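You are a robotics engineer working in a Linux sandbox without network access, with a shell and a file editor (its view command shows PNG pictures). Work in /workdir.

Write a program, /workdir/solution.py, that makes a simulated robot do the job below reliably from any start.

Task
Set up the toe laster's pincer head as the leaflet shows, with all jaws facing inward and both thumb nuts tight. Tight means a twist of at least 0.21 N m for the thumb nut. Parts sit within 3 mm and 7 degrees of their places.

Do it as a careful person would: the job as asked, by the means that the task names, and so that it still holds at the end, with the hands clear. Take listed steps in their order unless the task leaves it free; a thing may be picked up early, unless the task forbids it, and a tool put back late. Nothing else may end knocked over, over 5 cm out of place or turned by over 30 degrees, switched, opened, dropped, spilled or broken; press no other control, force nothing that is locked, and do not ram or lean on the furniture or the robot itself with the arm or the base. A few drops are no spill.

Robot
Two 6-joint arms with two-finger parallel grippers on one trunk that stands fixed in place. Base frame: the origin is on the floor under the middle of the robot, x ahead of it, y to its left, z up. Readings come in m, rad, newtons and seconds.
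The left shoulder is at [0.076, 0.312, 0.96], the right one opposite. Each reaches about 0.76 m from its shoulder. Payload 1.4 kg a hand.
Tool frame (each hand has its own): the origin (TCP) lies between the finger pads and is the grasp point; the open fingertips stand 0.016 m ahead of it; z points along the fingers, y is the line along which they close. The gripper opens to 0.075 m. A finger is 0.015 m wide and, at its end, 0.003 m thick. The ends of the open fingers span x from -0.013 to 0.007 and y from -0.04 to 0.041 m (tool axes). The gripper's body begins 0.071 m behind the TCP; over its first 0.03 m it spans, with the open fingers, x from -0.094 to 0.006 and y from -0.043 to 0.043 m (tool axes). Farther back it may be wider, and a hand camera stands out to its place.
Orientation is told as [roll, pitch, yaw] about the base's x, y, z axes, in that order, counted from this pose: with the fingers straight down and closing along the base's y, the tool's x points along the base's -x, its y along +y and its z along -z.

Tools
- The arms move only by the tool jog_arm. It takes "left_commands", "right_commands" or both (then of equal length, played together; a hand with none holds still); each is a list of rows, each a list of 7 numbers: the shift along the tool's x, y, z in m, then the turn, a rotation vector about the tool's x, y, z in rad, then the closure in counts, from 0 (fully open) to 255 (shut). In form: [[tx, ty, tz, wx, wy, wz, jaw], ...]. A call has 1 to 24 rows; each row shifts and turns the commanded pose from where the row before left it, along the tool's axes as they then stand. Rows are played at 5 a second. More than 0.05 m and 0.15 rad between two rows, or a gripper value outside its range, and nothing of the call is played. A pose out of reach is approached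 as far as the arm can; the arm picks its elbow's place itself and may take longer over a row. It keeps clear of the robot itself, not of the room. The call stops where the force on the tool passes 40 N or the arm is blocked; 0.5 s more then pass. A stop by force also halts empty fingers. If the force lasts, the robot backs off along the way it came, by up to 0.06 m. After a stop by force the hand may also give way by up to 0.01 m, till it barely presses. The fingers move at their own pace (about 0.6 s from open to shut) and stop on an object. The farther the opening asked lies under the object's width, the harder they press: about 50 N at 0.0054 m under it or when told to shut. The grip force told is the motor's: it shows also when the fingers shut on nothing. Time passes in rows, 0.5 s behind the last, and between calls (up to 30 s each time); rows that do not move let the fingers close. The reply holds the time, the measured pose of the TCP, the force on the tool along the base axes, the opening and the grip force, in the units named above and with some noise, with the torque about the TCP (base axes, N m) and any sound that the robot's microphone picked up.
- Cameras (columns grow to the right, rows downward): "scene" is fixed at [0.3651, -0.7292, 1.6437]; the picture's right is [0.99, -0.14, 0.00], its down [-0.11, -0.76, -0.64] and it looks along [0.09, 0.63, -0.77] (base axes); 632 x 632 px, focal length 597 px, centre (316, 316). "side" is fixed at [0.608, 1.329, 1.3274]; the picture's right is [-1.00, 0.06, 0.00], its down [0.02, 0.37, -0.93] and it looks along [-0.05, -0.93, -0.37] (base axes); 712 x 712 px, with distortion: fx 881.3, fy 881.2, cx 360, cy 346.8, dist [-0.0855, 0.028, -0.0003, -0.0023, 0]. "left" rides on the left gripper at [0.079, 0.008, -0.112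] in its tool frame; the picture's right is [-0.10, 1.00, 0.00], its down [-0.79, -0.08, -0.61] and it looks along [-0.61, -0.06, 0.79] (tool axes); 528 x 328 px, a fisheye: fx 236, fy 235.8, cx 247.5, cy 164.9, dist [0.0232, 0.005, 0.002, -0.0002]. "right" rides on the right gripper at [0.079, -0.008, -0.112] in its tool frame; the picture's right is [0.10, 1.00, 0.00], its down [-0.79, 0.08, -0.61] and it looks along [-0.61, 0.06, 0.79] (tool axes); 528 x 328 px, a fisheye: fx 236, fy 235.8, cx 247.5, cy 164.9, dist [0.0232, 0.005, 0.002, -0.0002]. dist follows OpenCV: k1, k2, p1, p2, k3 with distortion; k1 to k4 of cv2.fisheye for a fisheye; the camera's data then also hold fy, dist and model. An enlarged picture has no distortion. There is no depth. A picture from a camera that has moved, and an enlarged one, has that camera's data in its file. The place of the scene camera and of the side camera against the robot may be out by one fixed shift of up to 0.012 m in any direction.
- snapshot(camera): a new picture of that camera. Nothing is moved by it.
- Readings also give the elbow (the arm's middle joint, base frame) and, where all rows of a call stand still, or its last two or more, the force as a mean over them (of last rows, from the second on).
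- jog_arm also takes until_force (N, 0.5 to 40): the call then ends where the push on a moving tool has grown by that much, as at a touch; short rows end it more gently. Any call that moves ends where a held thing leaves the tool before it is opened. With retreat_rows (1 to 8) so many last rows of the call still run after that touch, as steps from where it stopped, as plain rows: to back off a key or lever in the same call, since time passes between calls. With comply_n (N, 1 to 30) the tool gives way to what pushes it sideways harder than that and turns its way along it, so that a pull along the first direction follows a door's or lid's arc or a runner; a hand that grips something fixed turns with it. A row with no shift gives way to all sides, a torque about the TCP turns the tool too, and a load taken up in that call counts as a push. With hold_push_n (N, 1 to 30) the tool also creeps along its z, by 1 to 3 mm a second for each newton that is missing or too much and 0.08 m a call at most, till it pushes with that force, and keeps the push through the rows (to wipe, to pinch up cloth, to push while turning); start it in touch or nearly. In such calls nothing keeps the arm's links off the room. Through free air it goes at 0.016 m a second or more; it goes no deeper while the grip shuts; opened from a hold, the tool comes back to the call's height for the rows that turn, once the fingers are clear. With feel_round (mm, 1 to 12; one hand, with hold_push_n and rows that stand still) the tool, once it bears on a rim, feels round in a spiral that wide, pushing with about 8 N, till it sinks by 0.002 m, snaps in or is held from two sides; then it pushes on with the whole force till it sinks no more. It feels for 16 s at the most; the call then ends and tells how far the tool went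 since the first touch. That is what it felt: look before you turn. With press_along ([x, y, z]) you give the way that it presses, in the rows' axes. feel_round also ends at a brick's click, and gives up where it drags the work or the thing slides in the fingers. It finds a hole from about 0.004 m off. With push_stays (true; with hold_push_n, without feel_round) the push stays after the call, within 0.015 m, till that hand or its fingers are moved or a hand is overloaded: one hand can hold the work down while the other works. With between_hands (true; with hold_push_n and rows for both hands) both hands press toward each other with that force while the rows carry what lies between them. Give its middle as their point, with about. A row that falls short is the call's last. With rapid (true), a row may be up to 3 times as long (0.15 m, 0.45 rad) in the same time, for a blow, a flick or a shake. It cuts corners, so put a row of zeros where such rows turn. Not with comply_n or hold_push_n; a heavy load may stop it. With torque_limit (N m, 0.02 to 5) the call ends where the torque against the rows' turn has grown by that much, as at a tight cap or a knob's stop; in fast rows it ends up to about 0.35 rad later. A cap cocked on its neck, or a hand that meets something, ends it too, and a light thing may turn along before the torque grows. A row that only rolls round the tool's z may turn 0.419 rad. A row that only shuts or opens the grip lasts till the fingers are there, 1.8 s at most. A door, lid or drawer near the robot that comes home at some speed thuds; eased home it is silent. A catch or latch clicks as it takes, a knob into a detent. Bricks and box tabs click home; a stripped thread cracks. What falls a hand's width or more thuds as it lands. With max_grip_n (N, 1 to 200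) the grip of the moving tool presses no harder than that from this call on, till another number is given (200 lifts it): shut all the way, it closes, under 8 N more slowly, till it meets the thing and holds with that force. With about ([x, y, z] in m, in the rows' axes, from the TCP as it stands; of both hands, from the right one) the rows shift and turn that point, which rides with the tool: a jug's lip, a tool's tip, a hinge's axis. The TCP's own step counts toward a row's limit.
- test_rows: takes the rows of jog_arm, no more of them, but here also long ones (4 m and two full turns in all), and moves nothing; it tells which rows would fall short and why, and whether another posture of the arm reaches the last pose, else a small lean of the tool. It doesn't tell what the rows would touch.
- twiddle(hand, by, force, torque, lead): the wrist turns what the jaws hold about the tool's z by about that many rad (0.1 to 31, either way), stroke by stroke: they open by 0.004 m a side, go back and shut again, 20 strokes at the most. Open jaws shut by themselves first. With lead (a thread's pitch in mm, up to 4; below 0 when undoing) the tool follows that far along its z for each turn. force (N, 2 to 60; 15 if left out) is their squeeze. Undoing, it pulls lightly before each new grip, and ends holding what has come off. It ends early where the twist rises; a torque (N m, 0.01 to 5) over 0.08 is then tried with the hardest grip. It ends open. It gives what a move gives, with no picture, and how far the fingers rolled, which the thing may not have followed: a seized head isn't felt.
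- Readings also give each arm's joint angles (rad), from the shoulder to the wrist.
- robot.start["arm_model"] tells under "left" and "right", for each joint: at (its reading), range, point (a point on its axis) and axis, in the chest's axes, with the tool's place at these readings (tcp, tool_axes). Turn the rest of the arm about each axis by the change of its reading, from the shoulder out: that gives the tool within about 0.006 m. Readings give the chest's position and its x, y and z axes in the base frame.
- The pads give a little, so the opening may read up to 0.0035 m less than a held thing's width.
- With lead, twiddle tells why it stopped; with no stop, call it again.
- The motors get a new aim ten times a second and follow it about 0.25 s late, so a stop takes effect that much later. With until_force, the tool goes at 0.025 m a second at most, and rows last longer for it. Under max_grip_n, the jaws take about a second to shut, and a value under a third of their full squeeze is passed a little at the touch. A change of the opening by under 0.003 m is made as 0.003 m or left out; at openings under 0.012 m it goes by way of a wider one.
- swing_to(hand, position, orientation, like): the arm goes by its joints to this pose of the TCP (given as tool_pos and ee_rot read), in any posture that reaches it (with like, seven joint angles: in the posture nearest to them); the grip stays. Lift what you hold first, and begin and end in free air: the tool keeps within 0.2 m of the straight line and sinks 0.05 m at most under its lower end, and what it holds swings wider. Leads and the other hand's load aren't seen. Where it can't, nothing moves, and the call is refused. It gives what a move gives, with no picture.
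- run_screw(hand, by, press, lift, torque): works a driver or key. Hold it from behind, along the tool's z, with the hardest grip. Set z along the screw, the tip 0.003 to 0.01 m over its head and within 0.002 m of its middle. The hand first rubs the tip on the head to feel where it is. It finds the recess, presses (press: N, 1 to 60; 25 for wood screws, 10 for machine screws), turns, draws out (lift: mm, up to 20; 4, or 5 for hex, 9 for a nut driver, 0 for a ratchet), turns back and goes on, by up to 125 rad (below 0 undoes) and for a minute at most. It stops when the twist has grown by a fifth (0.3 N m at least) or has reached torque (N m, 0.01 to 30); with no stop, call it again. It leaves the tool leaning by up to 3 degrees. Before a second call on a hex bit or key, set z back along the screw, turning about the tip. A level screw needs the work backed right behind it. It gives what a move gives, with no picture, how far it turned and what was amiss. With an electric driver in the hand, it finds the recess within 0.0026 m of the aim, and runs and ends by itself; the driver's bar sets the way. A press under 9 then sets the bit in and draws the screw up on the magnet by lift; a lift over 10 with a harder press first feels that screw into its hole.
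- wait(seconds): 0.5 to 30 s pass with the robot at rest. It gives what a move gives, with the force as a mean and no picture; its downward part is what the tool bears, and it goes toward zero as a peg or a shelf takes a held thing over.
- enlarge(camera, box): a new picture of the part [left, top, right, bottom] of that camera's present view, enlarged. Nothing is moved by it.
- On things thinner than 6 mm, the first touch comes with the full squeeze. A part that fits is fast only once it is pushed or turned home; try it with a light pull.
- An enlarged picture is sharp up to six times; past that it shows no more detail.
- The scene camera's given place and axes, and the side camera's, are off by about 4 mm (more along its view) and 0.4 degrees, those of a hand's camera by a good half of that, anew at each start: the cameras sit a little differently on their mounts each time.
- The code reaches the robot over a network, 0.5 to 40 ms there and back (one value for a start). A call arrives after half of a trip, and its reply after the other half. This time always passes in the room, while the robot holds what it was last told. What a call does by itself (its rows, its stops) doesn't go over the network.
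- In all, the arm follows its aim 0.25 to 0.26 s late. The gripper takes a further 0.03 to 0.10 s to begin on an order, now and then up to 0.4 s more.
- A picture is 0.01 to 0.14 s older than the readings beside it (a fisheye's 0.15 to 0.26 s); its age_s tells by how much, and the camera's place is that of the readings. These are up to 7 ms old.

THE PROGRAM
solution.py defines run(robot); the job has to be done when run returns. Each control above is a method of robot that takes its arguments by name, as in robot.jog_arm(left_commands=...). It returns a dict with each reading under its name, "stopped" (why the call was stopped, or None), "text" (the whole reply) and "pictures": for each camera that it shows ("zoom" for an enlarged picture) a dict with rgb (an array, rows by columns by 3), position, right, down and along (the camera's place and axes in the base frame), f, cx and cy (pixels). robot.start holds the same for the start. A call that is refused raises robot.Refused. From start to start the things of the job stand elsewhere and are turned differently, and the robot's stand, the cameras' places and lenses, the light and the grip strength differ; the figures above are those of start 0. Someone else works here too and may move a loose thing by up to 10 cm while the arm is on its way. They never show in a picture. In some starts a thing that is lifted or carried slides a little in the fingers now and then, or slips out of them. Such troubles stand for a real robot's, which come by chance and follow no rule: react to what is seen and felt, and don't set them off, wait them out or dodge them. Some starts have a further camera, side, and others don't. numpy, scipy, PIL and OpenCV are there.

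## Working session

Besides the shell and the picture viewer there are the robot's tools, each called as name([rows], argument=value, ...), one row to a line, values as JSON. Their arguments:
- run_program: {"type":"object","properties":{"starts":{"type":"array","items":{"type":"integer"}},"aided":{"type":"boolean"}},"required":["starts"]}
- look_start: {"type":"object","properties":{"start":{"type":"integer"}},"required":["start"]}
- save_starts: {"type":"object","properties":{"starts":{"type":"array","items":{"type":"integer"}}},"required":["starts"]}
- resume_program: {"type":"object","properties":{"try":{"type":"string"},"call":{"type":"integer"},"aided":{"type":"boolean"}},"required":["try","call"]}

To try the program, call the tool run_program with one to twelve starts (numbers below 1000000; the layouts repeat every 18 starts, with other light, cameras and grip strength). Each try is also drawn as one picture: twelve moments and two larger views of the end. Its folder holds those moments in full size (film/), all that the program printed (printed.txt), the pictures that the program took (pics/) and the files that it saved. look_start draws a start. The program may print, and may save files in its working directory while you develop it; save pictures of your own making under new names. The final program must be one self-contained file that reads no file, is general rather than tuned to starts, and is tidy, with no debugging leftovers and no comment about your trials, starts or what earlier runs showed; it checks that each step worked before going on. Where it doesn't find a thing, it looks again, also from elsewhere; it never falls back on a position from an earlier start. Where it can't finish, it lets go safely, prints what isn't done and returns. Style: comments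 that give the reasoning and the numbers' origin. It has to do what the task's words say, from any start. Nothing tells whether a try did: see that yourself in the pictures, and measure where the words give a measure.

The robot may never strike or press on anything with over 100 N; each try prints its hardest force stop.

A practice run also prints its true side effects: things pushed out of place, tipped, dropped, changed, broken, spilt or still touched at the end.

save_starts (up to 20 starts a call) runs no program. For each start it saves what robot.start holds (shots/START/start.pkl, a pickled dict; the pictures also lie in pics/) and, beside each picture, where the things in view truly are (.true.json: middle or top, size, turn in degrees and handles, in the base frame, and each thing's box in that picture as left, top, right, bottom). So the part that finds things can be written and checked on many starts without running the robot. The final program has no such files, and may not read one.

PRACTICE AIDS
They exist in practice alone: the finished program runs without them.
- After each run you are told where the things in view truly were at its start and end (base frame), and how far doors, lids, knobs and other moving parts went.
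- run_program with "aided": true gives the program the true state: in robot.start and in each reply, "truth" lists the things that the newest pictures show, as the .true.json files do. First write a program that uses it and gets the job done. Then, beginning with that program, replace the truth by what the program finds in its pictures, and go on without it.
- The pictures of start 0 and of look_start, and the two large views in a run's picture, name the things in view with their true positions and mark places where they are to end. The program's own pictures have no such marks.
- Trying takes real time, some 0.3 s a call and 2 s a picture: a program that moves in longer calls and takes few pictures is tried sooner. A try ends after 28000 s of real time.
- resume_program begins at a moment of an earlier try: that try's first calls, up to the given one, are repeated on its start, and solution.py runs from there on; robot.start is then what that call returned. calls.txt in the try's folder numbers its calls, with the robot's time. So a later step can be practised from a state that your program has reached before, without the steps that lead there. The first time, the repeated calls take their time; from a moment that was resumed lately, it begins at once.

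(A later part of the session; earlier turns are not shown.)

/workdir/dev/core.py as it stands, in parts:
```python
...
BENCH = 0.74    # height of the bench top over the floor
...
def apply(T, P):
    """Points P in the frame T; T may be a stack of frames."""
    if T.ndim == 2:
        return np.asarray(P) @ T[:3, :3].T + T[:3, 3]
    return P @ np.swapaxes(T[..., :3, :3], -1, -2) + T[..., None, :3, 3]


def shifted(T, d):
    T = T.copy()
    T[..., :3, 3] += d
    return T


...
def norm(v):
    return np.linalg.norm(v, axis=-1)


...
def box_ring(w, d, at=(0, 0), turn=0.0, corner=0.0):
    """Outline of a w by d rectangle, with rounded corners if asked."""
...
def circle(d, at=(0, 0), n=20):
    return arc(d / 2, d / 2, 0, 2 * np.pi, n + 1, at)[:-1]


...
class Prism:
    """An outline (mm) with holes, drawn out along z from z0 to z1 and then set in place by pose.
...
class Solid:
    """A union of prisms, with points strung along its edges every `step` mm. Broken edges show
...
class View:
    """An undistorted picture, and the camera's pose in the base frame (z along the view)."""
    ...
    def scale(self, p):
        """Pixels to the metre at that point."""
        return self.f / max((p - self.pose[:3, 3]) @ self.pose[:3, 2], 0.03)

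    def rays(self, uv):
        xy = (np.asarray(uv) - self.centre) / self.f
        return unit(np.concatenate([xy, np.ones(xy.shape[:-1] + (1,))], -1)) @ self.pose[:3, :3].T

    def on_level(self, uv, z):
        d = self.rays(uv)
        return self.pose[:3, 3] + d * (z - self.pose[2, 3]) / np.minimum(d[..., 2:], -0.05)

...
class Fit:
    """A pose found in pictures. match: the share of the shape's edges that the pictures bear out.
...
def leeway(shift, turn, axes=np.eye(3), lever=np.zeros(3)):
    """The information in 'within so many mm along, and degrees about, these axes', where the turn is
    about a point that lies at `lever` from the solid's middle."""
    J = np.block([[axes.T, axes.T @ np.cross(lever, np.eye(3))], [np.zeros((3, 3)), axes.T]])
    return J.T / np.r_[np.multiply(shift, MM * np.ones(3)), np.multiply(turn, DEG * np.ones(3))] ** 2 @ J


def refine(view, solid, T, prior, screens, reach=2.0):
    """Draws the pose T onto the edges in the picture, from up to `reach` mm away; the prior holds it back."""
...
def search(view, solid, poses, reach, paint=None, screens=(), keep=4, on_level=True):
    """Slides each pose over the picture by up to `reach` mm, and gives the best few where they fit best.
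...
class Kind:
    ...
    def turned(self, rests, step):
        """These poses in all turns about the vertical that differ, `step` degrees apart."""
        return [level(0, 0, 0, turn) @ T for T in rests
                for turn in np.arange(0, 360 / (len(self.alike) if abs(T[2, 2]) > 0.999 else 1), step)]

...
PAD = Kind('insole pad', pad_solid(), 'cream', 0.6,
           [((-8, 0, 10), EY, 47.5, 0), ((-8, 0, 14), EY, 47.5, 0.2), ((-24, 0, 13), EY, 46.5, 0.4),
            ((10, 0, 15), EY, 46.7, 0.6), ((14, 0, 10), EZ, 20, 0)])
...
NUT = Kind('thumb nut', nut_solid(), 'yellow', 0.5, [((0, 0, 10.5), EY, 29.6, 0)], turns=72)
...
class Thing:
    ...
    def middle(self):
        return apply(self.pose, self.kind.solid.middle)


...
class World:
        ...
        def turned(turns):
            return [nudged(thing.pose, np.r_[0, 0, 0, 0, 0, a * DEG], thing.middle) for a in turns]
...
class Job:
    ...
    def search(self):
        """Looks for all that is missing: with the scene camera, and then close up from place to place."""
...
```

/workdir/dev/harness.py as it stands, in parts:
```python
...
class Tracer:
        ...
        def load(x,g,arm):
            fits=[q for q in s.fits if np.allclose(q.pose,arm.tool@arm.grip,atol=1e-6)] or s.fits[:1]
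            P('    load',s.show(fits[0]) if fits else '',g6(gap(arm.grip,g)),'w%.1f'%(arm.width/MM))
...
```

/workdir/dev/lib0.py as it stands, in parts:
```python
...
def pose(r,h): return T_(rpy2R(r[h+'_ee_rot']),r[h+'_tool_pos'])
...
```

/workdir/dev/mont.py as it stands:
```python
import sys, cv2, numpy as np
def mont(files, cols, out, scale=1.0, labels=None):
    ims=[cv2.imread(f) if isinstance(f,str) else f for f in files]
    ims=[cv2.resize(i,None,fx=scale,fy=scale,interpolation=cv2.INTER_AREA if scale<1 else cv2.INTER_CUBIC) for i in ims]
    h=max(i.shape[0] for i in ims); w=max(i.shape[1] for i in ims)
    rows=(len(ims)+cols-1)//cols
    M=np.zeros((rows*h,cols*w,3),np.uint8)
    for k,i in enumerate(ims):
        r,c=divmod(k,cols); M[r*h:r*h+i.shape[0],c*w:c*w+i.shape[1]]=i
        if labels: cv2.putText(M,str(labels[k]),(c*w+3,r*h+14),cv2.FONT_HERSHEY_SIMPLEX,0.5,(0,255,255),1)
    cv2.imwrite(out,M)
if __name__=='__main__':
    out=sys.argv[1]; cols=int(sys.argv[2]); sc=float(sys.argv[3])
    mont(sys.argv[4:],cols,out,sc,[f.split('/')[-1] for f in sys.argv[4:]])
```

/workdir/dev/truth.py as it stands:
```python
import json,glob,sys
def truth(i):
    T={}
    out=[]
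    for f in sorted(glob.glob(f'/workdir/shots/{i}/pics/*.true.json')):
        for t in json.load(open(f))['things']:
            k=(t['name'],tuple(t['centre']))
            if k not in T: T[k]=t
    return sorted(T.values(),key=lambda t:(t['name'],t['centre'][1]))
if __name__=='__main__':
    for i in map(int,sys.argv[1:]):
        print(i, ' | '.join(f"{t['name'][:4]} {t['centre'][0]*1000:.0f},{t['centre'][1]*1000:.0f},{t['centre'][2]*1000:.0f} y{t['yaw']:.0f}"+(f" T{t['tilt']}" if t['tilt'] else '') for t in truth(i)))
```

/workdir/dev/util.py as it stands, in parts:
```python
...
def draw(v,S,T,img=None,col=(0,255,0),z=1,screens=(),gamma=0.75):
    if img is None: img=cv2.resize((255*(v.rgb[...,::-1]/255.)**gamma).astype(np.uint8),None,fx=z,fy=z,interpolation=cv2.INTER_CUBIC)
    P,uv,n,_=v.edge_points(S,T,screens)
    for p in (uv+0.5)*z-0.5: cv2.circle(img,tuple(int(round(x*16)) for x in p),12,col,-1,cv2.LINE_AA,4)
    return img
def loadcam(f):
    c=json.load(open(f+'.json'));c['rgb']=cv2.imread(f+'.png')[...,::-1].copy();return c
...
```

```bash
cd /workdir; cp fallback_050.py solution.py; for d in runs/054_*; do echo == $d; grep -E 'FILL|prove|Setback|updown|way|WAY|\+ (thumb|insole)|STOP|SOUND|END|Error|SHED' $d/o.txt | cut -c1-150; done
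```

```text
== runs/054_start325
    + insole pad [318 488 740]y-36 
    + thumb nut [506 -176 740]y-0 
    + thumb nut [396 156 740]y-2 
FILL bring thumb nut -0.9063077870246702
  way thumb nut right [506 -176 740]y-90 cost 10.8 tilt 30>53 w30 stop [406 -284 754]y42T83 #68 t99 r150
    updown thumb nut known +1 | +1 s0.64 n131 k2.76 z0.0 | -1 s0.39 n156 k1.78 z3.2
  way thumb nut right held cost 11.1 tilt 28>28 w30 stop [400 -290 740]y-100 #77 t148 r210
  way thumb nut right [400 -290 740]y40 cost 7.8 tilt 50>40 w30 stop [315 -223 755]y-60T90 #84 t190 r263
    updown thumb nut known +1 | +1 s0.58 n186 k2.80 z1.1 | -1 s0.23 n180 k1.08 z2.8
  way thumb nut right held cost 6.2 tilt 50>33 w30 stop [315 -223 754]y-58T83 #94 t212 r285
    + thumb nut [317 -229 754]y-100T90 v009 s0.55 m0.60 f0.90 n169
  way thumb nut right [317 -229 754]y-55T90 cost 1.4 tilt 40>25 w30 seat #106 t240 r320
  way thumb nut right held cost 6.3 tilt 40>25 w30 seat #121 t262 r345
    + thumb nut [339 -270 740]y9 v014 s0.61 m0.68 f0.86 n139
  way thumb nut right [339 -270 740]y59 cost 8.3 tilt 50>33 w30 stop [315 -223 754]y-58T83 #131 t289 r388
    updown thumb nut known +1 | +1 s0.42 n197 k2.07 z-3.9 | -1 s0.44 n189 k2.10 z0.7
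Setback: the thumb nut lies otherwise than was thought.
   prove brought True setbacks 1
FILL bring thumb nut 1.0
  way thumb nut right [339 -269 756]y-76T180 cost 15.1 tilt 40>38 w30 stop [322 -238 758]y-80T103 #151 t309 r455
    updown thumb nut known -1 | -1 s0.57 n198 k2.77 z-0.1 | +1 s0.46 n195 k2.23 z-4.3
  way thumb nut right held cost 16.9 tilt 40>38 w30 stop [322 -238 758]y-80T103 #160 t355 r519
    + thumb nut [329 -242 754]y59T90 v020 s0.59 m0.64 f0.89 n173
  way thumb nut right [329 -242 754]y104T90 cost 9.5 tilt 10>11 w30 stop [318 -222 755]y-80T90 #172 t406 r576
  way thumb nut right held cost 8.9 tilt 10>11 w30 stop [318 -222 755]y-80T90 #181 t426 r596
  way thumb nut right [317 -222 755]y-75T90 cost 5.4 tilt 40>50 w30 seat #189 t450 r635
  way thumb nut right held cost 3.2 tilt 39>51 w30 seat #198 t469 r649
   prove brought True setbacks 0
FILL bring insole pad -0.9063077870246702
  way insole pad left [318 488 740]y-36 cost 14.6 tilt 30>60 w47 stop [580 -20 772]y-90T90 #206 t486 r678
    updown insole pad known +1 | +1 s0.90 n141 k3.95 z1.6 | +1 s0.24 n177 k1.12 z-0.3 | -1 s0.73 n173 k3.42 z1.6
  way insole pad left held cost 13.3 tilt 30>61 w47 stop [580 -20 772]y-90T90 #219 t519 r712
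  way insole pad right [580 -20 772]y-90T90 cost 8.4 tilt 40>50 w48 stop [580 -206 760]y-90T180 #226 t545 r737
  way insole pad right held cost 5.9 tilt 40>50 w48 stop [580 -206 760]y-90T180 #241 t570 r755
   prove brought True setbacks 0
FILL bring insole pad 1.0
  way insole pad right [580 -206 760]y-90T180 cost 15.2 tilt 50>40 w48 stop [580 -20 772]y-90T90 #250 t590 r789
    updown insole pad known -1 | -1 s0.86 n201 k4.20 z-0.2 | -1 s0.30 n263 k1.62 z-0.0 | +1 s0.86 n181 k4.10 z-0.2
  way insole pad right held cost 12.7 tilt 50>40 w48 stop [580 -20 772]y-90T90 #259 t611 r814
  way insole pad left [581 -19 772]y-90T90 cost 8.7 tilt 60>30 w47 stop [337 207 740]y45 #268 t638 r845
  way insole pad left held cost 6.3 tilt 63>28 w47 stop [337 207 740]y45 #283 t663 r865
   prove brought True setbacks 0
END #292 t683
== runs/054_start331
    + insole pad [586 99 740]y88 
    + thumb nut [285 -71 740]y0 
    + thumb nut [629 -113 740]y1 
FILL bring thumb nut -0.9063077870246702
  way thumb nut left [285 -71 740]y-70 cost 13.8 tilt 50>39 w30 stop [394 104 754]y22T83 #71 t111 r132
    updown thumb nut known +1 | +1 s0.64 n191 k3.07 z0.9 | -1 s0.24 n182 k1.17 z-2.9
      STOP#81 jog_arm stopped in row 7 (left hand): the held thing left the tool; the commanded pose is now the measured one
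Setback: the thumb nut did not come up.
    + thumb nut [282 -69 740]y1 v006 s0.63 m0.70 f0.87 n147
  way thumb nut left [282 -69 740]y-74 cost 12.6 tilt 50>39 w30 stop [394 104 754]y22T83 #102 t156 r185
    updown thumb nut known +1 | +1 s0.62 n190 k2.99 z0.7 | -1 s0.22 n186 k1.05 z-3.1
  way thumb nut left held cost 8.2 tilt 50>39 w30 stop [394 104 754]y22T83 #112 t184 r208
    + thumb nut [394 107 756]y-2T89 v011 s0.64 m0.69 f0.91 n182
  way thumb nut left [394 107 756]y43T89 cost 3.9 tilt 51>20 w30 seat #124 t209 r236
  way thumb nut left held cost 0.2 tilt 52>19 w30 seat #135 t228 r253
    + thumb nut [441 212 756]y-145T180 v016 s0.66 m0.73 f0.87 n144
   prove brought True setbacks 1
FILL bring thumb nut 1.0
  way thumb nut left [441 212 756]y125T180 cost 13.1 tilt 40>38 w30 stop [403 117 758]y60T103 #146 t247 r306
    updown thumb nut known -1 | -1 s0.61 n198 k2.99 z0.9 | +1 s0.46 n192 k2.23 z-3.4
  way thumb nut left held cost 10.8 tilt 40>38 w30 stop [403 117 758]y60T103 #159 t292 r375
    + thumb nut [409 135 740]y-1 v021 s0.62 m0.69 f0.89 n139
   prove brought True setbacks 0
FILL bring insole pad -0.9063077870246702
  way insole pad left [586 99 740]y88 cost 15.2 tilt 50>30 w48 stop [520 261 772]y-90T80 #171 t348 r449
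    updown insole pad known +1 | +1 s0.48 n190 k2.32 z0.1 | +1 s0.48 n191 k2.32 z0.1 | -1 s0.44 n212 k2.20 z0.1
  way insole pad left held cost 12.8 tilt 50>30 w48 stop [520 261 772]y-90T80 #182 t377 r485
    + insole pad [519 283 772]y91T90 v026 s0.86 m0.98 f0.96 n112
  way insole pad left [519 283 772]y91T90 cost 6.5 tilt 40>50 w48 stop [540 206 760]y90T180 #195 t416 r529
  way insole pad left held cost 4.6 tilt 40>50 w48 stop [540 206 760]y90T180 #207 t436 r545
   prove brought True setbacks 0
FILL bring insole pad 1.0
  way insole pad left [540 205 760]y90T180 cost 14.8 tilt 50>33 w48 stop [520 280 774]y90T97 #215 t454 r580
    updown insole pad known -1 | -1 s0.40 n207 k1.96 z0.3 | -1 s0.13 n262 k0.71 z1.0 | +1 s0.44 n186 k2.12 z0.3
Setback: the insole pad lies otherwise than was thought.
   prove brought True setbacks 1
END #235 t477
```

```bash
cd /workdir/dev; grep -A1 'updown' ../runs/054_start331/o.txt ../runs/054_start325/o.txt | grep sight | cut -c12-130; python3 - <<'E'
import re,cv2,numpy as np
tiles=[]
for d in ('054_start331','054_start325'):
    L=open(f'../runs/{d}/o.txt').read().split('\n')
    for i,l in enumerate(L):
        v=None
        if 'updown' in l: v=re.findall(r'v\d{3}',L[i+1])
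        elif re.search(r'\+ thumb nut.*v\d{3}',l) and 'T9' not in l and 'T8' not in l: v=re.findall(r'v\d{3}',l)
        if v:
            im=cv2.resize(cv2.imread(f'../runs/{d}/{v[0]}.jpg'),(260,260),interpolation=cv2.INTER_AREA);cv2.putText(im,d[-3:]+v[0],(2,14),0,0.5,(255,255,255),1);tiles.append(im)
while len(tiles)%6: tiles.append(np.zeros((260,260,3),np.uint8))
cv2.imwrite('/workdir/view/m.jpg',np.vstack([np.hstack(tiles[i:i+6]) for i in range(0,len(tiles),6)]))
E
sed -n 405,574p core.py; grep -n -A32 'def judge' core.py
```

```text
_start331/o.txt-    sight thumb nut v004 s0.64 m0.69 f0.66 n191 [0.1 -0.3 0.9 -0.5 0.1 0.0]
_start331/o.txt-    sight thumb nut v007 s0.62 m0.67 f0.66 n190 [0.2 -0.4 0.7 -0.2 0.1 0.0]
_start331/o.txt-    sight thumb nut v017 s0.61 m0.66 f0.91 n198 [1.1 -0.4 0.9 0.2 -0.1 0.0]
_start331/o.txt-    sight insole pad v022 s0.48 m0.88 f0.22 n190 [-1.6 -2.5 0.1 -0.2 0.1 -0.5]
_start331/o.txt-    sight insole pad v030 s0.44 m0.83 f0.21 n186 [0.0 0.8 0.3 0.2 -179.9 0.2]
_start325/o.txt-    sight thumb nut v002 s0.64 m0.71 f0.88 n131 [-0.7 -0.3 0.0 -0.2 0.1 0.0]
_start325/o.txt-    sight thumb nut v005 s0.58 m0.63 f0.72 n186 [-0.9 -1.0 1.1 -0.1 -0.1 0.0]
_start325/o.txt-    sight thumb nut v015 s0.44 m0.47 f0.81 n189 [-0.0 1.2 0.7 99.9 149.6 -0.1]
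_start325/o.txt-    sight thumb nut v016 s0.57 m0.61 f0.94 n198 [0.4 -1.2 -0.1 0.0 -0.3 0.0]
_start325/o.txt-    sight insole pad v027 s0.90 m0.99 f0.95 n141 [-0.8 0.8 1.6 0.0 0.1 -0.1]
_start325/o.txt-    sight insole pad v033 s0.86 m0.92 f0.83 n201 [0.9 0.8 -0.2 0.1 -0.2 0.0]
        return self.pose[:3, 3] + d * (z - self.pose[2, 3]) / np.minimum(d[..., 2:], -0.05)

    def edge_points(self, solid, T, screens=(), every=1):
        """The solid's edge points that show in this picture, past the screening (solid, pose) pairs:
        their places on the solid, their pixels, the edge's normal there, and whether it is the outline
        of a painted face (the normal then points outward)."""
        eye = self.pose[:3, 3]
        k, P, out = solid.seen_from(apply(inv(T), eye), every)
        W = apply(T, P)
        uv = self.project(W)
        along = self.project(apply(T, P + 0.1 * MM * solid.along[k])) - uv
        # An edge that points at the camera has no direction in the picture.
        ok = self.within(uv) & (norm(along) > 0.025 * MM * self.scale(apply(T, solid.middle)))
        ok[ok] = ~hidden(W[ok] + 0.5 * MM * unit(eye - W[ok]), eye, screens)
        n = unit(along)[:, ::-1] * [-1, 1]
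        outward = ((self.project(apply(T, P + 0.1 * MM * out)) - uv) * n).sum(1)
        n[outward < 0] *= -1
        return P[ok], uv[ok], n[ok], (solid.painted[k] & (outward != 0))[ok]

    def share_shown(self, solid, T, screens, anyway=()):
        """How much of the solid's edges shows past the screens, of what shows past those that count anyway."""
        return len(self.edge_points(solid, T, screens)[0]) / max(len(self.edge_points(solid, T, anyway)[0]), 1)

    def steps_across(self, uv, n, reach):
        """Along each normal, +-reach pixels: how much each pixel looks like an edge, and the edge's place."""
        s = np.arange(-reach - 1, reach + 2, dtype=np.float32)
        line = uv[:, None] + s[:, None] * n[:, None]
        rows = 0
        for aside in (-2, 0, 2):
            X = (line + aside * (n[:, None, ::-1] * [-1, 1])).astype(np.float32)
            rows = rows + cv2.remap(self.soft, X[..., 0], X[..., 1], cv2.INTER_LINEAR, None, cv2.BORDER_REPLICATE) / 3
        rise = (rows[:, 2:] - rows[:, :-2]) / 2
        g = norm(rise)
        a, b, c = g[:, :-2], g[:, 1:-1], g[:, 2:]
        peak = (b > a) & (b >= c)
        place = s[2:-2] + np.where(peak, 0.5 * (a - c) / (a - 2 * b + c - 1e-9), 0)
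        # Contrast is told against the brightness, so that it holds in any light; 3 % a pixel is half an edge.
        contrast = peak * norm(rise / (rows[:, 1:-1] + 25))[:, 1:-1]
        leading = contrast / (contrast.max(1, keepdims=True) + 1e-9)
        return contrast ** 2 / (contrast ** 2 + 0.03 ** 2) * (0.5 + 0.5 * leading), place

    def silhouette(self, solid, T, painted_only=False):
        mask = np.zeros(self.size[::-1], np.uint8)
        for prism in solid.prisms:
            if prism.painted or not painted_only:
                uv = np.round(self.project(apply(T, prism.corners)).clip(-5000, 5000)).astype(np.int32)
                if prism.convex:
                    cv2.fillConvexPoly(mask, cv2.convexHull(uv), 1)
                    continue
                low, high = np.split(uv, 2)
                for face in [low, high, *np.stack([low, high, np.roll(high, 1, 0), np.roll(low, 1, 0)], 1)]:
                    cv2.fillPoly(mask, [face], 1)
        return mask > 0

    def edge_maps(self, shrink):
        """Eight shrunken pictures of how much each pixel looks like an edge, one for each direction."""
        if shrink not in self.maps:
            small = cv2.resize(np.log(self.soft + 25), None, fx=1 / shrink, fy=1 / shrink, interpolation=cv2.INTER_AREA)
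            gx, gy = cv2.Sobel(small, cv2.CV_32F, 1, 0) / 8, cv2.Sobel(small, cv2.CV_32F, 0, 1) / 8
            g = np.array([norm(gx * np.cos(a) + gy * np.sin(a)) for a in np.arange(8) * np.pi / 8], np.float32)
            g = np.maximum(g - np.roll(g, 4, 0), 0) ** 2
            self.maps[shrink] = np.array([cv2.GaussianBlur(e, (0, 0), 0.8) for e in g / (g + 0.05 ** 2)])
        return self.maps[shrink]


def hidden(P, eye, screens):
    """Which of the points the (solid, pose) pairs hide from the eye."""
    hit = np.zeros(len(P), bool)
    for solid, T in screens:
        back = inv(T)
        hit[~hit] = solid.blocks(apply(back, P[~hit]), apply(back, eye))
    return hit


def told_pose(picture):
    u, _, v = np.linalg.svd(np.array([picture['right'], picture['down'], picture['along']]).T)
    return frame(u @ v, picture['position'])


def box_around(u, v, half, lens):
    """The box to enlarge, or None if its middle is not in the picture."""
    h, w = lens['rgb'].shape[:2]
    half = max(half, 28)    # more than some six times enlarged, a picture shows no more
    if 0 < u < w and 0 < v < h:
        return [int(max(u - half, 0)), int(max(v - half, 0)), int(min(u + half, w)), int(min(v + half, h))]
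    return None


class Fit:
    """A pose found in pictures. match: the share of the shape's edges that the pictures bear out.
    weight: the information that they gave on (shift, turn) about the solid's middle, in base axes."""

    def __init__(self, pose, match=0.0, points=0, weight=None):
        self.pose, self.match, self.points, self.weight = pose, match, points, weight
        self.kind, self.score, self.fill = None, 0.0, 0.0


def leeway(shift, turn, axes=np.eye(3), lever=np.zeros(3)):
    """The information in 'within so many mm along, and degrees about, these axes', where the turn is
    about a point that lies at `lever` from the solid's middle."""
    J = np.block([[axes.T, axes.T @ np.cross(lever, np.eye(3))], [np.zeros((3, 3)), axes.T]])
    return J.T / np.r_[np.multiply(shift, MM * np.ones(3)), np.multiply(turn, DEG * np.ones(3))] ** 2 @ J


def refine(view, solid, T, prior, screens, reach=2.0):
    """Draws the pose T onto the edges in the picture, from up to `reach` mm away; the prior holds it back."""
    first = T
    for share in (1, 0.6, 0.3, 0):
        P, uv, n, _ = view.edge_points(solid, T, screens)
        if len(P) < 12:
            return Fit(T)
        px = int(np.clip(share * reach * MM * view.scale(apply(T, solid.middle)), 4, 30))
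        strength, place = view.steps_across(uv, n, px)
        for narrow in (2, 2.5, 3, 4):
            middle, W, sigma = apply(T, solid.middle), apply(T, P), max(px / narrow, 1.2)
            now = ((view.project(W) - uv) * n).sum(1)
            vote = strength * np.exp(-0.5 * ((place - now[:, None]) / sigma) ** 2)
            best = np.arange(len(P)), vote.argmax(1)
            w = vote[best] / (vote.sum(1) + 0.15) * strength[best]
            C = apply(inv(view.pose), W)
            g = (np.c_[n, -(n * C[:, :2] / C[:, 2:]).sum(1)] * view.f / C[:, 2:]) @ view.pose[:3, :3].T
            J = np.c_[g, np.cross(W - middle, g)]
            # Points along one edge err together: about eight of them count as one measurement.
            Jw = J.T * w / sigma ** 2 / 8
            step = np.linalg.solve(Jw @ J + prior, Jw @ (place[best] - now) + prior @ gap(first, T, solid.middle))
            T = nudged(T, step, middle)
    # A straight line in the picture fits the long sides of anything, so the edges of the direction that
    # fares worst count as much again as a third of all.
    match, facing = vote[best], (n @ arc(1, 1, 0, 0.75 * np.pi, 4).T) ** 4 + 0.02
    return Fit(T, 0.75 * match.mean() + 0.25 * (match @ facing / facing.sum(0)).min(), len(P), Jw @ J)


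def search(view, solid, poses, reach, paint=None, screens=(), keep=4, on_level=True):
    """Slides each pose over the picture by up to `reach` mm, and gives the best few where they fit best.
    paint: a picture of how much each pixel has the solid's colour."""
    scale = view.scale(apply(poses[0], solid.middle))
    shrink = int(np.clip(round(max(solid.radius, reach * MM) * scale / 40), 1, 6))
    r = int(reach * MM * scale / shrink) + 1
    maps = view.edge_maps(shrink)
    if paint is not None:
        # The outline of a painted face also counts where the colour ends in its direction.
        small = cv2.GaussianBlur(cv2.resize(paint, maps.shape[:0:-1], interpolation=cv2.INTER_AREA), (0, 0), 1)
        gx, gy = cv2.Sobel(small, cv2.CV_32F, 1, 0) / 3, cv2.Sobel(small, cv2.CV_32F, 0, 1) / 3
        ends = [-gx * np.cos(a) - gy * np.sin(a) for a in np.arange(16) * np.pi / 8]
        maps = np.concatenate([maps, 0.5 * np.tile(maps, (2, 1, 1)) + np.array(ends, np.float32)])
    windows = sliding_window_view(np.pad(maps, ((0, 0), (r + 1, r + 1), (r + 1, r + 1)), constant_values=0.1),
                                  (2 * r + 1, 2 * r + 1), (1, 2))
    ranked = []
    for T in poses:
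        _, uv, n, painted = view.edge_points(solid, T, screens, max(1, len(solid.P) // 400))
        if len(uv) < 10:
            continue
        way = np.round(np.arctan2(n[:, 1], n[:, 0]) * 8 / np.pi).astype(int)
        layer = np.where(painted & (paint is not None), 8 + way % 16, way % 8)
        x, y = np.round((uv + 0.5) / shrink - 0.5).astype(int).T + 1
        # The few extra points in the count keep a shape of which little shows from winning by luck.
        score = windows[layer, y, x].sum(0) / (len(x) + 10)
        dy, dx = np.unravel_index(score.argmax(), score.shape)
        middle = apply(T, solid.middle)
        to = view.project(middle) + shrink * np.array([dx - r, dy - r])
        if on_level:
            T = shifted(T, view.on_level(to, middle[2]) - middle)
        else:
            eye = view.pose[:3, 3]
            turn = swing_onto(middle - eye, view.rays(to))
            T = frame(turn, eye - turn @ eye) @ T
        ranked.append((score.max(), T))
    return [T for _, T in sorted(ranked, key=lambda e: -e[0])[:keep]]


1652:    def judge(self, view, kind, fit, screens):
1653-        """Scores a fit from 0 to 1 by its edges, by the colour within it, and by the lack of it round it."""
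1654-        middle, eye = apply(fit.pose, kind.solid.middle), view.pose[:3, 3]
1655-        shape = view.silhouette(kind.solid, fit.pose, painted_only=True)
1656-        width = max(3, int(4 * MM * view.scale(middle)))
1657-        swollen = cv2.dilate(shape.astype(np.uint8), np.ones((2 * width + 1,) * 2, np.uint8))
1658-        rim = swollen > view.silhouette(kind.solid, fit.pose)
1659-        shares = []
1660-        for mask in (shape, rim):
1661-            v, u = np.nonzero(mask)
1662-            v, u = v[::len(v) // 300 + 1], u[::len(u) // 300 + 1]
1663-            seen = ~hidden(eye + view.rays(np.c_[u, v]) * norm(middle - eye), eye, screens)
1664-            shares.append(self.paint(view, kind.colour)[v, u][seen].sum() / (seen.sum() + 10))
1665-        fit.kind, fit.fill = kind, shares[0] - shares[1]
1666-        fit.score = fit.match * fit.points / (fit.points + 15) * (0.35 + 0.65 * ramp(fit.fill, 0, 0.6))
1667-        return fit
1668-
1669-    def spot(self, view, kind, poses, reach, but=None, prior=ON_BENCH, keep=4):
1670-        """The best fit of the kind in the picture, within `reach` mm of any of these poses."""
1671-        screens, fits = self.screens(view, but), [Fit(poses[0])]
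1672-        for T in search(view, kind.solid, poses, reach, self.paint(view, kind.colour), screens, keep):
1673-            fits.append(self.judge(view, kind, refine(view, kind.solid, T, prior, screens, reach=4), screens))
1674-        return max(fits, key=lambda fit: fit.score)
1675-
1676-    # ---- the fixtures
1677-
1678-    def find_head(self, camera):
1679-        """Its blue paint gives it away: no other patch of that size on the bench has it."""
1680-        view = camera.whole()
1681-        r, g, b = np.moveaxis(np.log(view.soft + 4), -1, 0)
1682-        blue = (ramp(b - r, 0.3, 0.6) * ramp(b - g, 0.1, 0.25)).astype(np.float32)
1683-        grid = np.moveaxis(np.mgrid[0.15:0.9:0.005, -0.6:0.6:0.005, 0:1][..., 0], 0, -1) + (BENCH + 0.012) * EZ
1684-        uv = view.project(grid).astype(np.float32)
```

View /workdir/view/m.jpg

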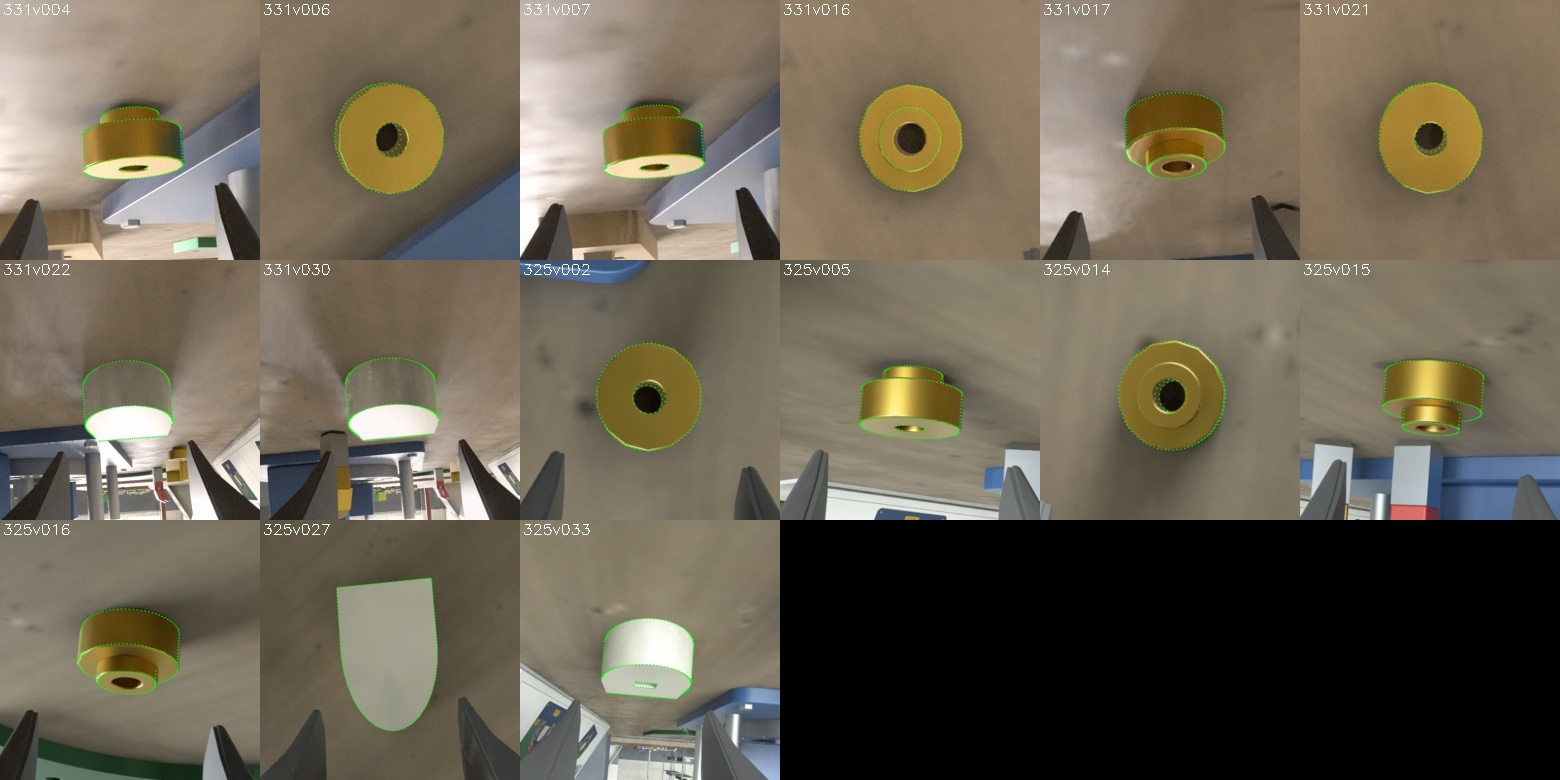

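```bash
cd /workdir/dev; export OMP_NUM_THREADS=1 OPENBLAS_NUM_THREADS=1; sed -n 374,404p core.py; grep -n -A9 'def paint' core.py; grep -n -A14 'def screens' core.py; cat util.py | head -40 | cut -c1-200
```

```text
# ================================================================ pictures

class View:
    """An undistorted picture, and the camera's pose in the base frame (z along the view)."""

    def __init__(self, picture, pose=None):
        self.rgb = picture['rgb']
        self.f = picture['f']
        self.centre = np.array([picture['cx'], picture['cy']]) - 0.5    # pixel 0 spans 0 to 1
        self.size = np.array(self.rgb.shape[1::-1])
        self.pose = told_pose(picture) if pose is None else pose
        self.soft = cv2.GaussianBlur(self.rgb.astype(np.float32), (0, 0), 0.9)
        self.maps, self.paints = {}, {}

    def project(self, P):
        C = apply(inv(self.pose), P)
        return C[..., :2] / np.maximum(C[..., 2:], 0.01) * self.f + self.centre

    def within(self, uv, margin=5):
        return (uv > margin).all(-1) & (uv < self.size - 1 - margin).all(-1)

    def scale(self, p):
        """Pixels to the metre at that point."""
        return self.f / max((p - self.pose[:3, 3]) @ self.pose[:3, 2], 0.03)

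    def rays(self, uv):
        xy = (np.asarray(uv) - self.centre) / self.f
        return unit(np.concatenate([xy, np.ones(xy.shape[:-1] + (1,))], -1)) @ self.pose[:3, :3].T

    def on_level(self, uv, z):
        d = self.rays(uv)
1637:    def paint(view, colour):
1638-        """How much each pixel has the colour. Exposure, shade and glare differ from place to place, so
1639-        pixels are told against the bench within some 50 mm of them."""
1640-        if not view.paints:
1641-            tone = np.log(view.soft + 8) - view.camera.bench_colour.astype(np.float32)
1642-            r, g, b = np.moveaxis(tone[4::8, 4::8], -1, 0)
1643-            bench = np.exp(-0.5 * (((r - g) / 0.06) ** 2 + ((g - b) / 0.06) ** 2 + (g / 0.4) ** 2))
1644-            spread = min(0.05 * view.scale(view.on_level(view.size / 2, BENCH)) / 8, 25)
1645-            near = cv2.GaussianBlur(np.dstack([r * bench, g * bench, b * bench, bench]), (0, 0), spread)
1646-            r, g, b = np.moveaxis(tone - cv2.resize(near[..., :3] / (near[..., 3:] + 0.01), tuple(view.size)), -1, 0)
1611:    def screens(self, view, but=None):
1612-        """All known solids that show in the picture."""
1613-        solids = self.solids(but) + [(TRUNK, np.eye(4))]
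1614-        for arm in self.arms:
1615-            solids += arm.hand(arm.tool) if view.camera is arm else arm.body(arm.joints)
1616-            if arm.load not in (None, but):
1617-                solids.append((arm.load.kind.solid, arm.tool @ arm.grip))
1618-        eye, axis = view.pose[:3, 3], view.rays(view.size / 2)
1619-        field = np.arccos((view.rays(view.size * [[0, 0], [0, 1], [1, 0], [1, 1]]) @ axis).min())
1620-
1621-        def shows(solid, T):
1622-            to = apply(T, solid.middle) - eye
1623-            return norm(to) < solid.radius or np.arccos(unit(to) @ axis) < field + np.arcsin(solid.radius / norm(to))
1624-        return [pair for pair in solids if shows(*pair)]
1625-
import sys,pickle,json,glob,time,os
sys.path.insert(0,'/workdir/dev')
import core
from core import *
from mont import mont
np.set_printoptions(precision=3,suppress=True,linewidth=170)
def draw(v,S,T,img=None,col=(0,255,0),z=1,screens=(),gamma=0.75):
    if img is None: img=cv2.resize((255*(v.rgb[...,::-1]/255.)**gamma).astype(np.uint8),None,fx=z,fy=z,interpolation=cv2.INTER_CUBIC)
    P,uv,n,_=v.edge_points(S,T,screens)
    for p in (uv+0.5)*z-0.5: cv2.circle(img,tuple(int(round(x*16)) for x in p),12,col,-1,cv2.LINE_AA,4)
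    return img
def loadcam(f):
    c=json.load(open(f+'.json'));c['rgb']=cv2.imread(f+'.png')[...,::-1].copy();return c
def start(i): return pickle.load(open(f'/workdir/shots/{i}/start.pkl','rb'))
from truth import truth
def truth_pose(t):
    c=np.array(t['centre']);c[2]=t['foot_top_z'][0];T=frame(rot_z(t['yaw']*DEG),c);name=t['name']
    if name=='pincer holder': return T@level(0,0,0,-90)
    if 'pincer' in name: return T@level(0,0,0,-90)@level(-4.8,0,0)
    if name=='leaflet': return T@level(0,0,0,90)@level(-96.5,0,0)
    if name=='insole pad': return T@level(0,0,0,90)@level(-4,0,0)
    if name=='wiper plate':
        if t['tilt']: return T@level(0,0,0,-90)@level(-68,-42,0)@frame(np.diag([1.,-1,-1]),(0,0,0.01))
        return T@level(0,0,0,90)@level(-68,42,0)
    return T@level(0,0,0,90)
KINDS={k.name:k for k in (TOE,CORNER,SIDE,PAD,GUIDE,PLATE,NUT,LEAFLET,HOLDER,HEAD)}
def things_from(tr):
    out=[]
    for t in tr:
        T=truth_pose(t);name=t['name']
        k=KINDS[name]
        if 'pincer' in name and name!='pincer holder' and t['tilt']>20:
            T=level(0,0,0,t['yaw'])@k.rests[3];T=shifted(T,np.r_[t['centre'][:2],BENCH])
        out.append(Thing(k,T))
    return out
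def layout_truth(i):
    T={}
    for s in (i%18,i%18+18,i%18+36):
        for t in truth(s): T[(t['name'],round(t['centre'][0],2),round(t['centre'][1],2))]=t
    out=[]
```

```bash
cd /workdir/dev; export OMP_NUM_THREADS=1 OPENBLAS_NUM_THREADS=1; cat > an_foot.py <<'E'
from util import *
import re
FOOT={NUT:Solid([Prism(circle(17.2),0,5.4,hide='t')],1,0.3),PAD:Solid([Prism(box_ring(12.6,12.6),0,0.1,hide='st')])}
out=[]
for d in sys.argv[2:]:
    calls=[l.split()[3] for l in open(d+'/calls.txt')]
    fs=sorted(glob.glob(d+'/pics/*_zoom.json'),key=lambda f:int(re.findall(r'(\d+)_zoom',f)[0]))
    for f in fs:
        c=json.load(open(f))
        if c['position'][2]>1.0: continue
        c=loadcam(f[:-5]);v=View(c);ray=v.rays(v.size/2)
        if ray[2]>-0.1 or min(v.size)<0.9*max(v.size): continue
        for kind in (NUT,PAD):
            mid=v.on_level(v.size/2,BENCH+kind.solid.middle[2]);dist=norm(mid-v.pose[:3,3])
            half=max(v.size)/2/v.scale(mid)
            if not 0.75<half/(kind.solid.radius+0.02)<1.35 or dist>0.27: continue
            dist=(kind.solid.radius+0.02)/half*dist;mid=v.pose[:3,3]+ray*dist
            h,w=v.size[::-1]//2;px=np.log(v.soft[h-60:h+60,w-60:w+60].reshape(-1,3)+8);r,g,b=np.median(px,0)
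            if kind is NUT and g-b<0.45 or kind is PAD and (g<4.5 or abs(g-b)>0.3): continue
            best=[]
            for rest in kind.rests[:2]:
                poses=[shifted(T,mid-apply(T,kind.solid.middle)) for T in kind.turned([rest],10)]
                fits=[refine(v,kind.solid,T,leeway(8,[4,4,10]),[],4) for T in search(v,kind.solid,poses,14,None,[],3,False)]
                fits=[refine(v,kind.solid,q.pose,leeway(8,[3,3,10]),[],2) for q in fits]
                best.append(max(fits,key=lambda q:q.match,default=Fit(np.eye(4))))
            if max(q.match for q in best)<0.5: continue
            foot=refine(v,FOOT[kind],best[1].pose,leeway(0.5,1),[],1)
            img=cv2.resize(draw(v,FOOT[kind],foot.pose),(150,150),interpolation=cv2.INTER_AREA)
            out.append((kind.name,foot.match,foot.points,best[0].match,best[1].match,img,f))
pickle.dump(out,open(sys.argv[1],'wb'));print(len(out))
E
(timeout 550 python3 an_foot.py /tmp/f1.pkl ../runs/054_* ../runs/050_start32[4-7] > /tmp/r1.txt 2>&1 &); timeout 550 python3 an_foot.py /tmp/f2.pkl ../runs/050_start32[89] ../runs/050_start33* ../runs/052*; sleep 15; cat /tmp/r1.txt; python3 - <<'E'
import pickle,cv2,numpy as np
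o=pickle.load(open('/tmp/f1.pkl','rb'))+pickle.load(open('/tmp/f2.pkl','rb'))
o.sort(key=lambda e:(e[0],e[1]))
if len(o)>96:
    p=[e for e in o if e[0][0]=='i'];n=[e for e in o if e[0][0]=='t'];k=96-min(len(p),30)
    o=p[-30:]+[n[int(i)] for i in np.linspace(0,len(n)-1,k)]
t=[]
for e in o:
    im=cv2.resize(e[5],(128,128));cv2.putText(im,'%.2f n%d'%e[1:3],(2,12),0,0.45,(255,255,255),1);cv2.putText(im,'%.2f %.2f'%e[3:5],(2,124),0,0.45,(255,255,255),1);t.append(im)
while len(t)%12: t.append(np.zeros((128,128,3),np.uint8))
cv2.imwrite('/workdir/view/m.jpg',np.vstack([np.hstack(t[i:i+12]) for i in range(0,len(t),12)]))
E
```

```text
81
37
```

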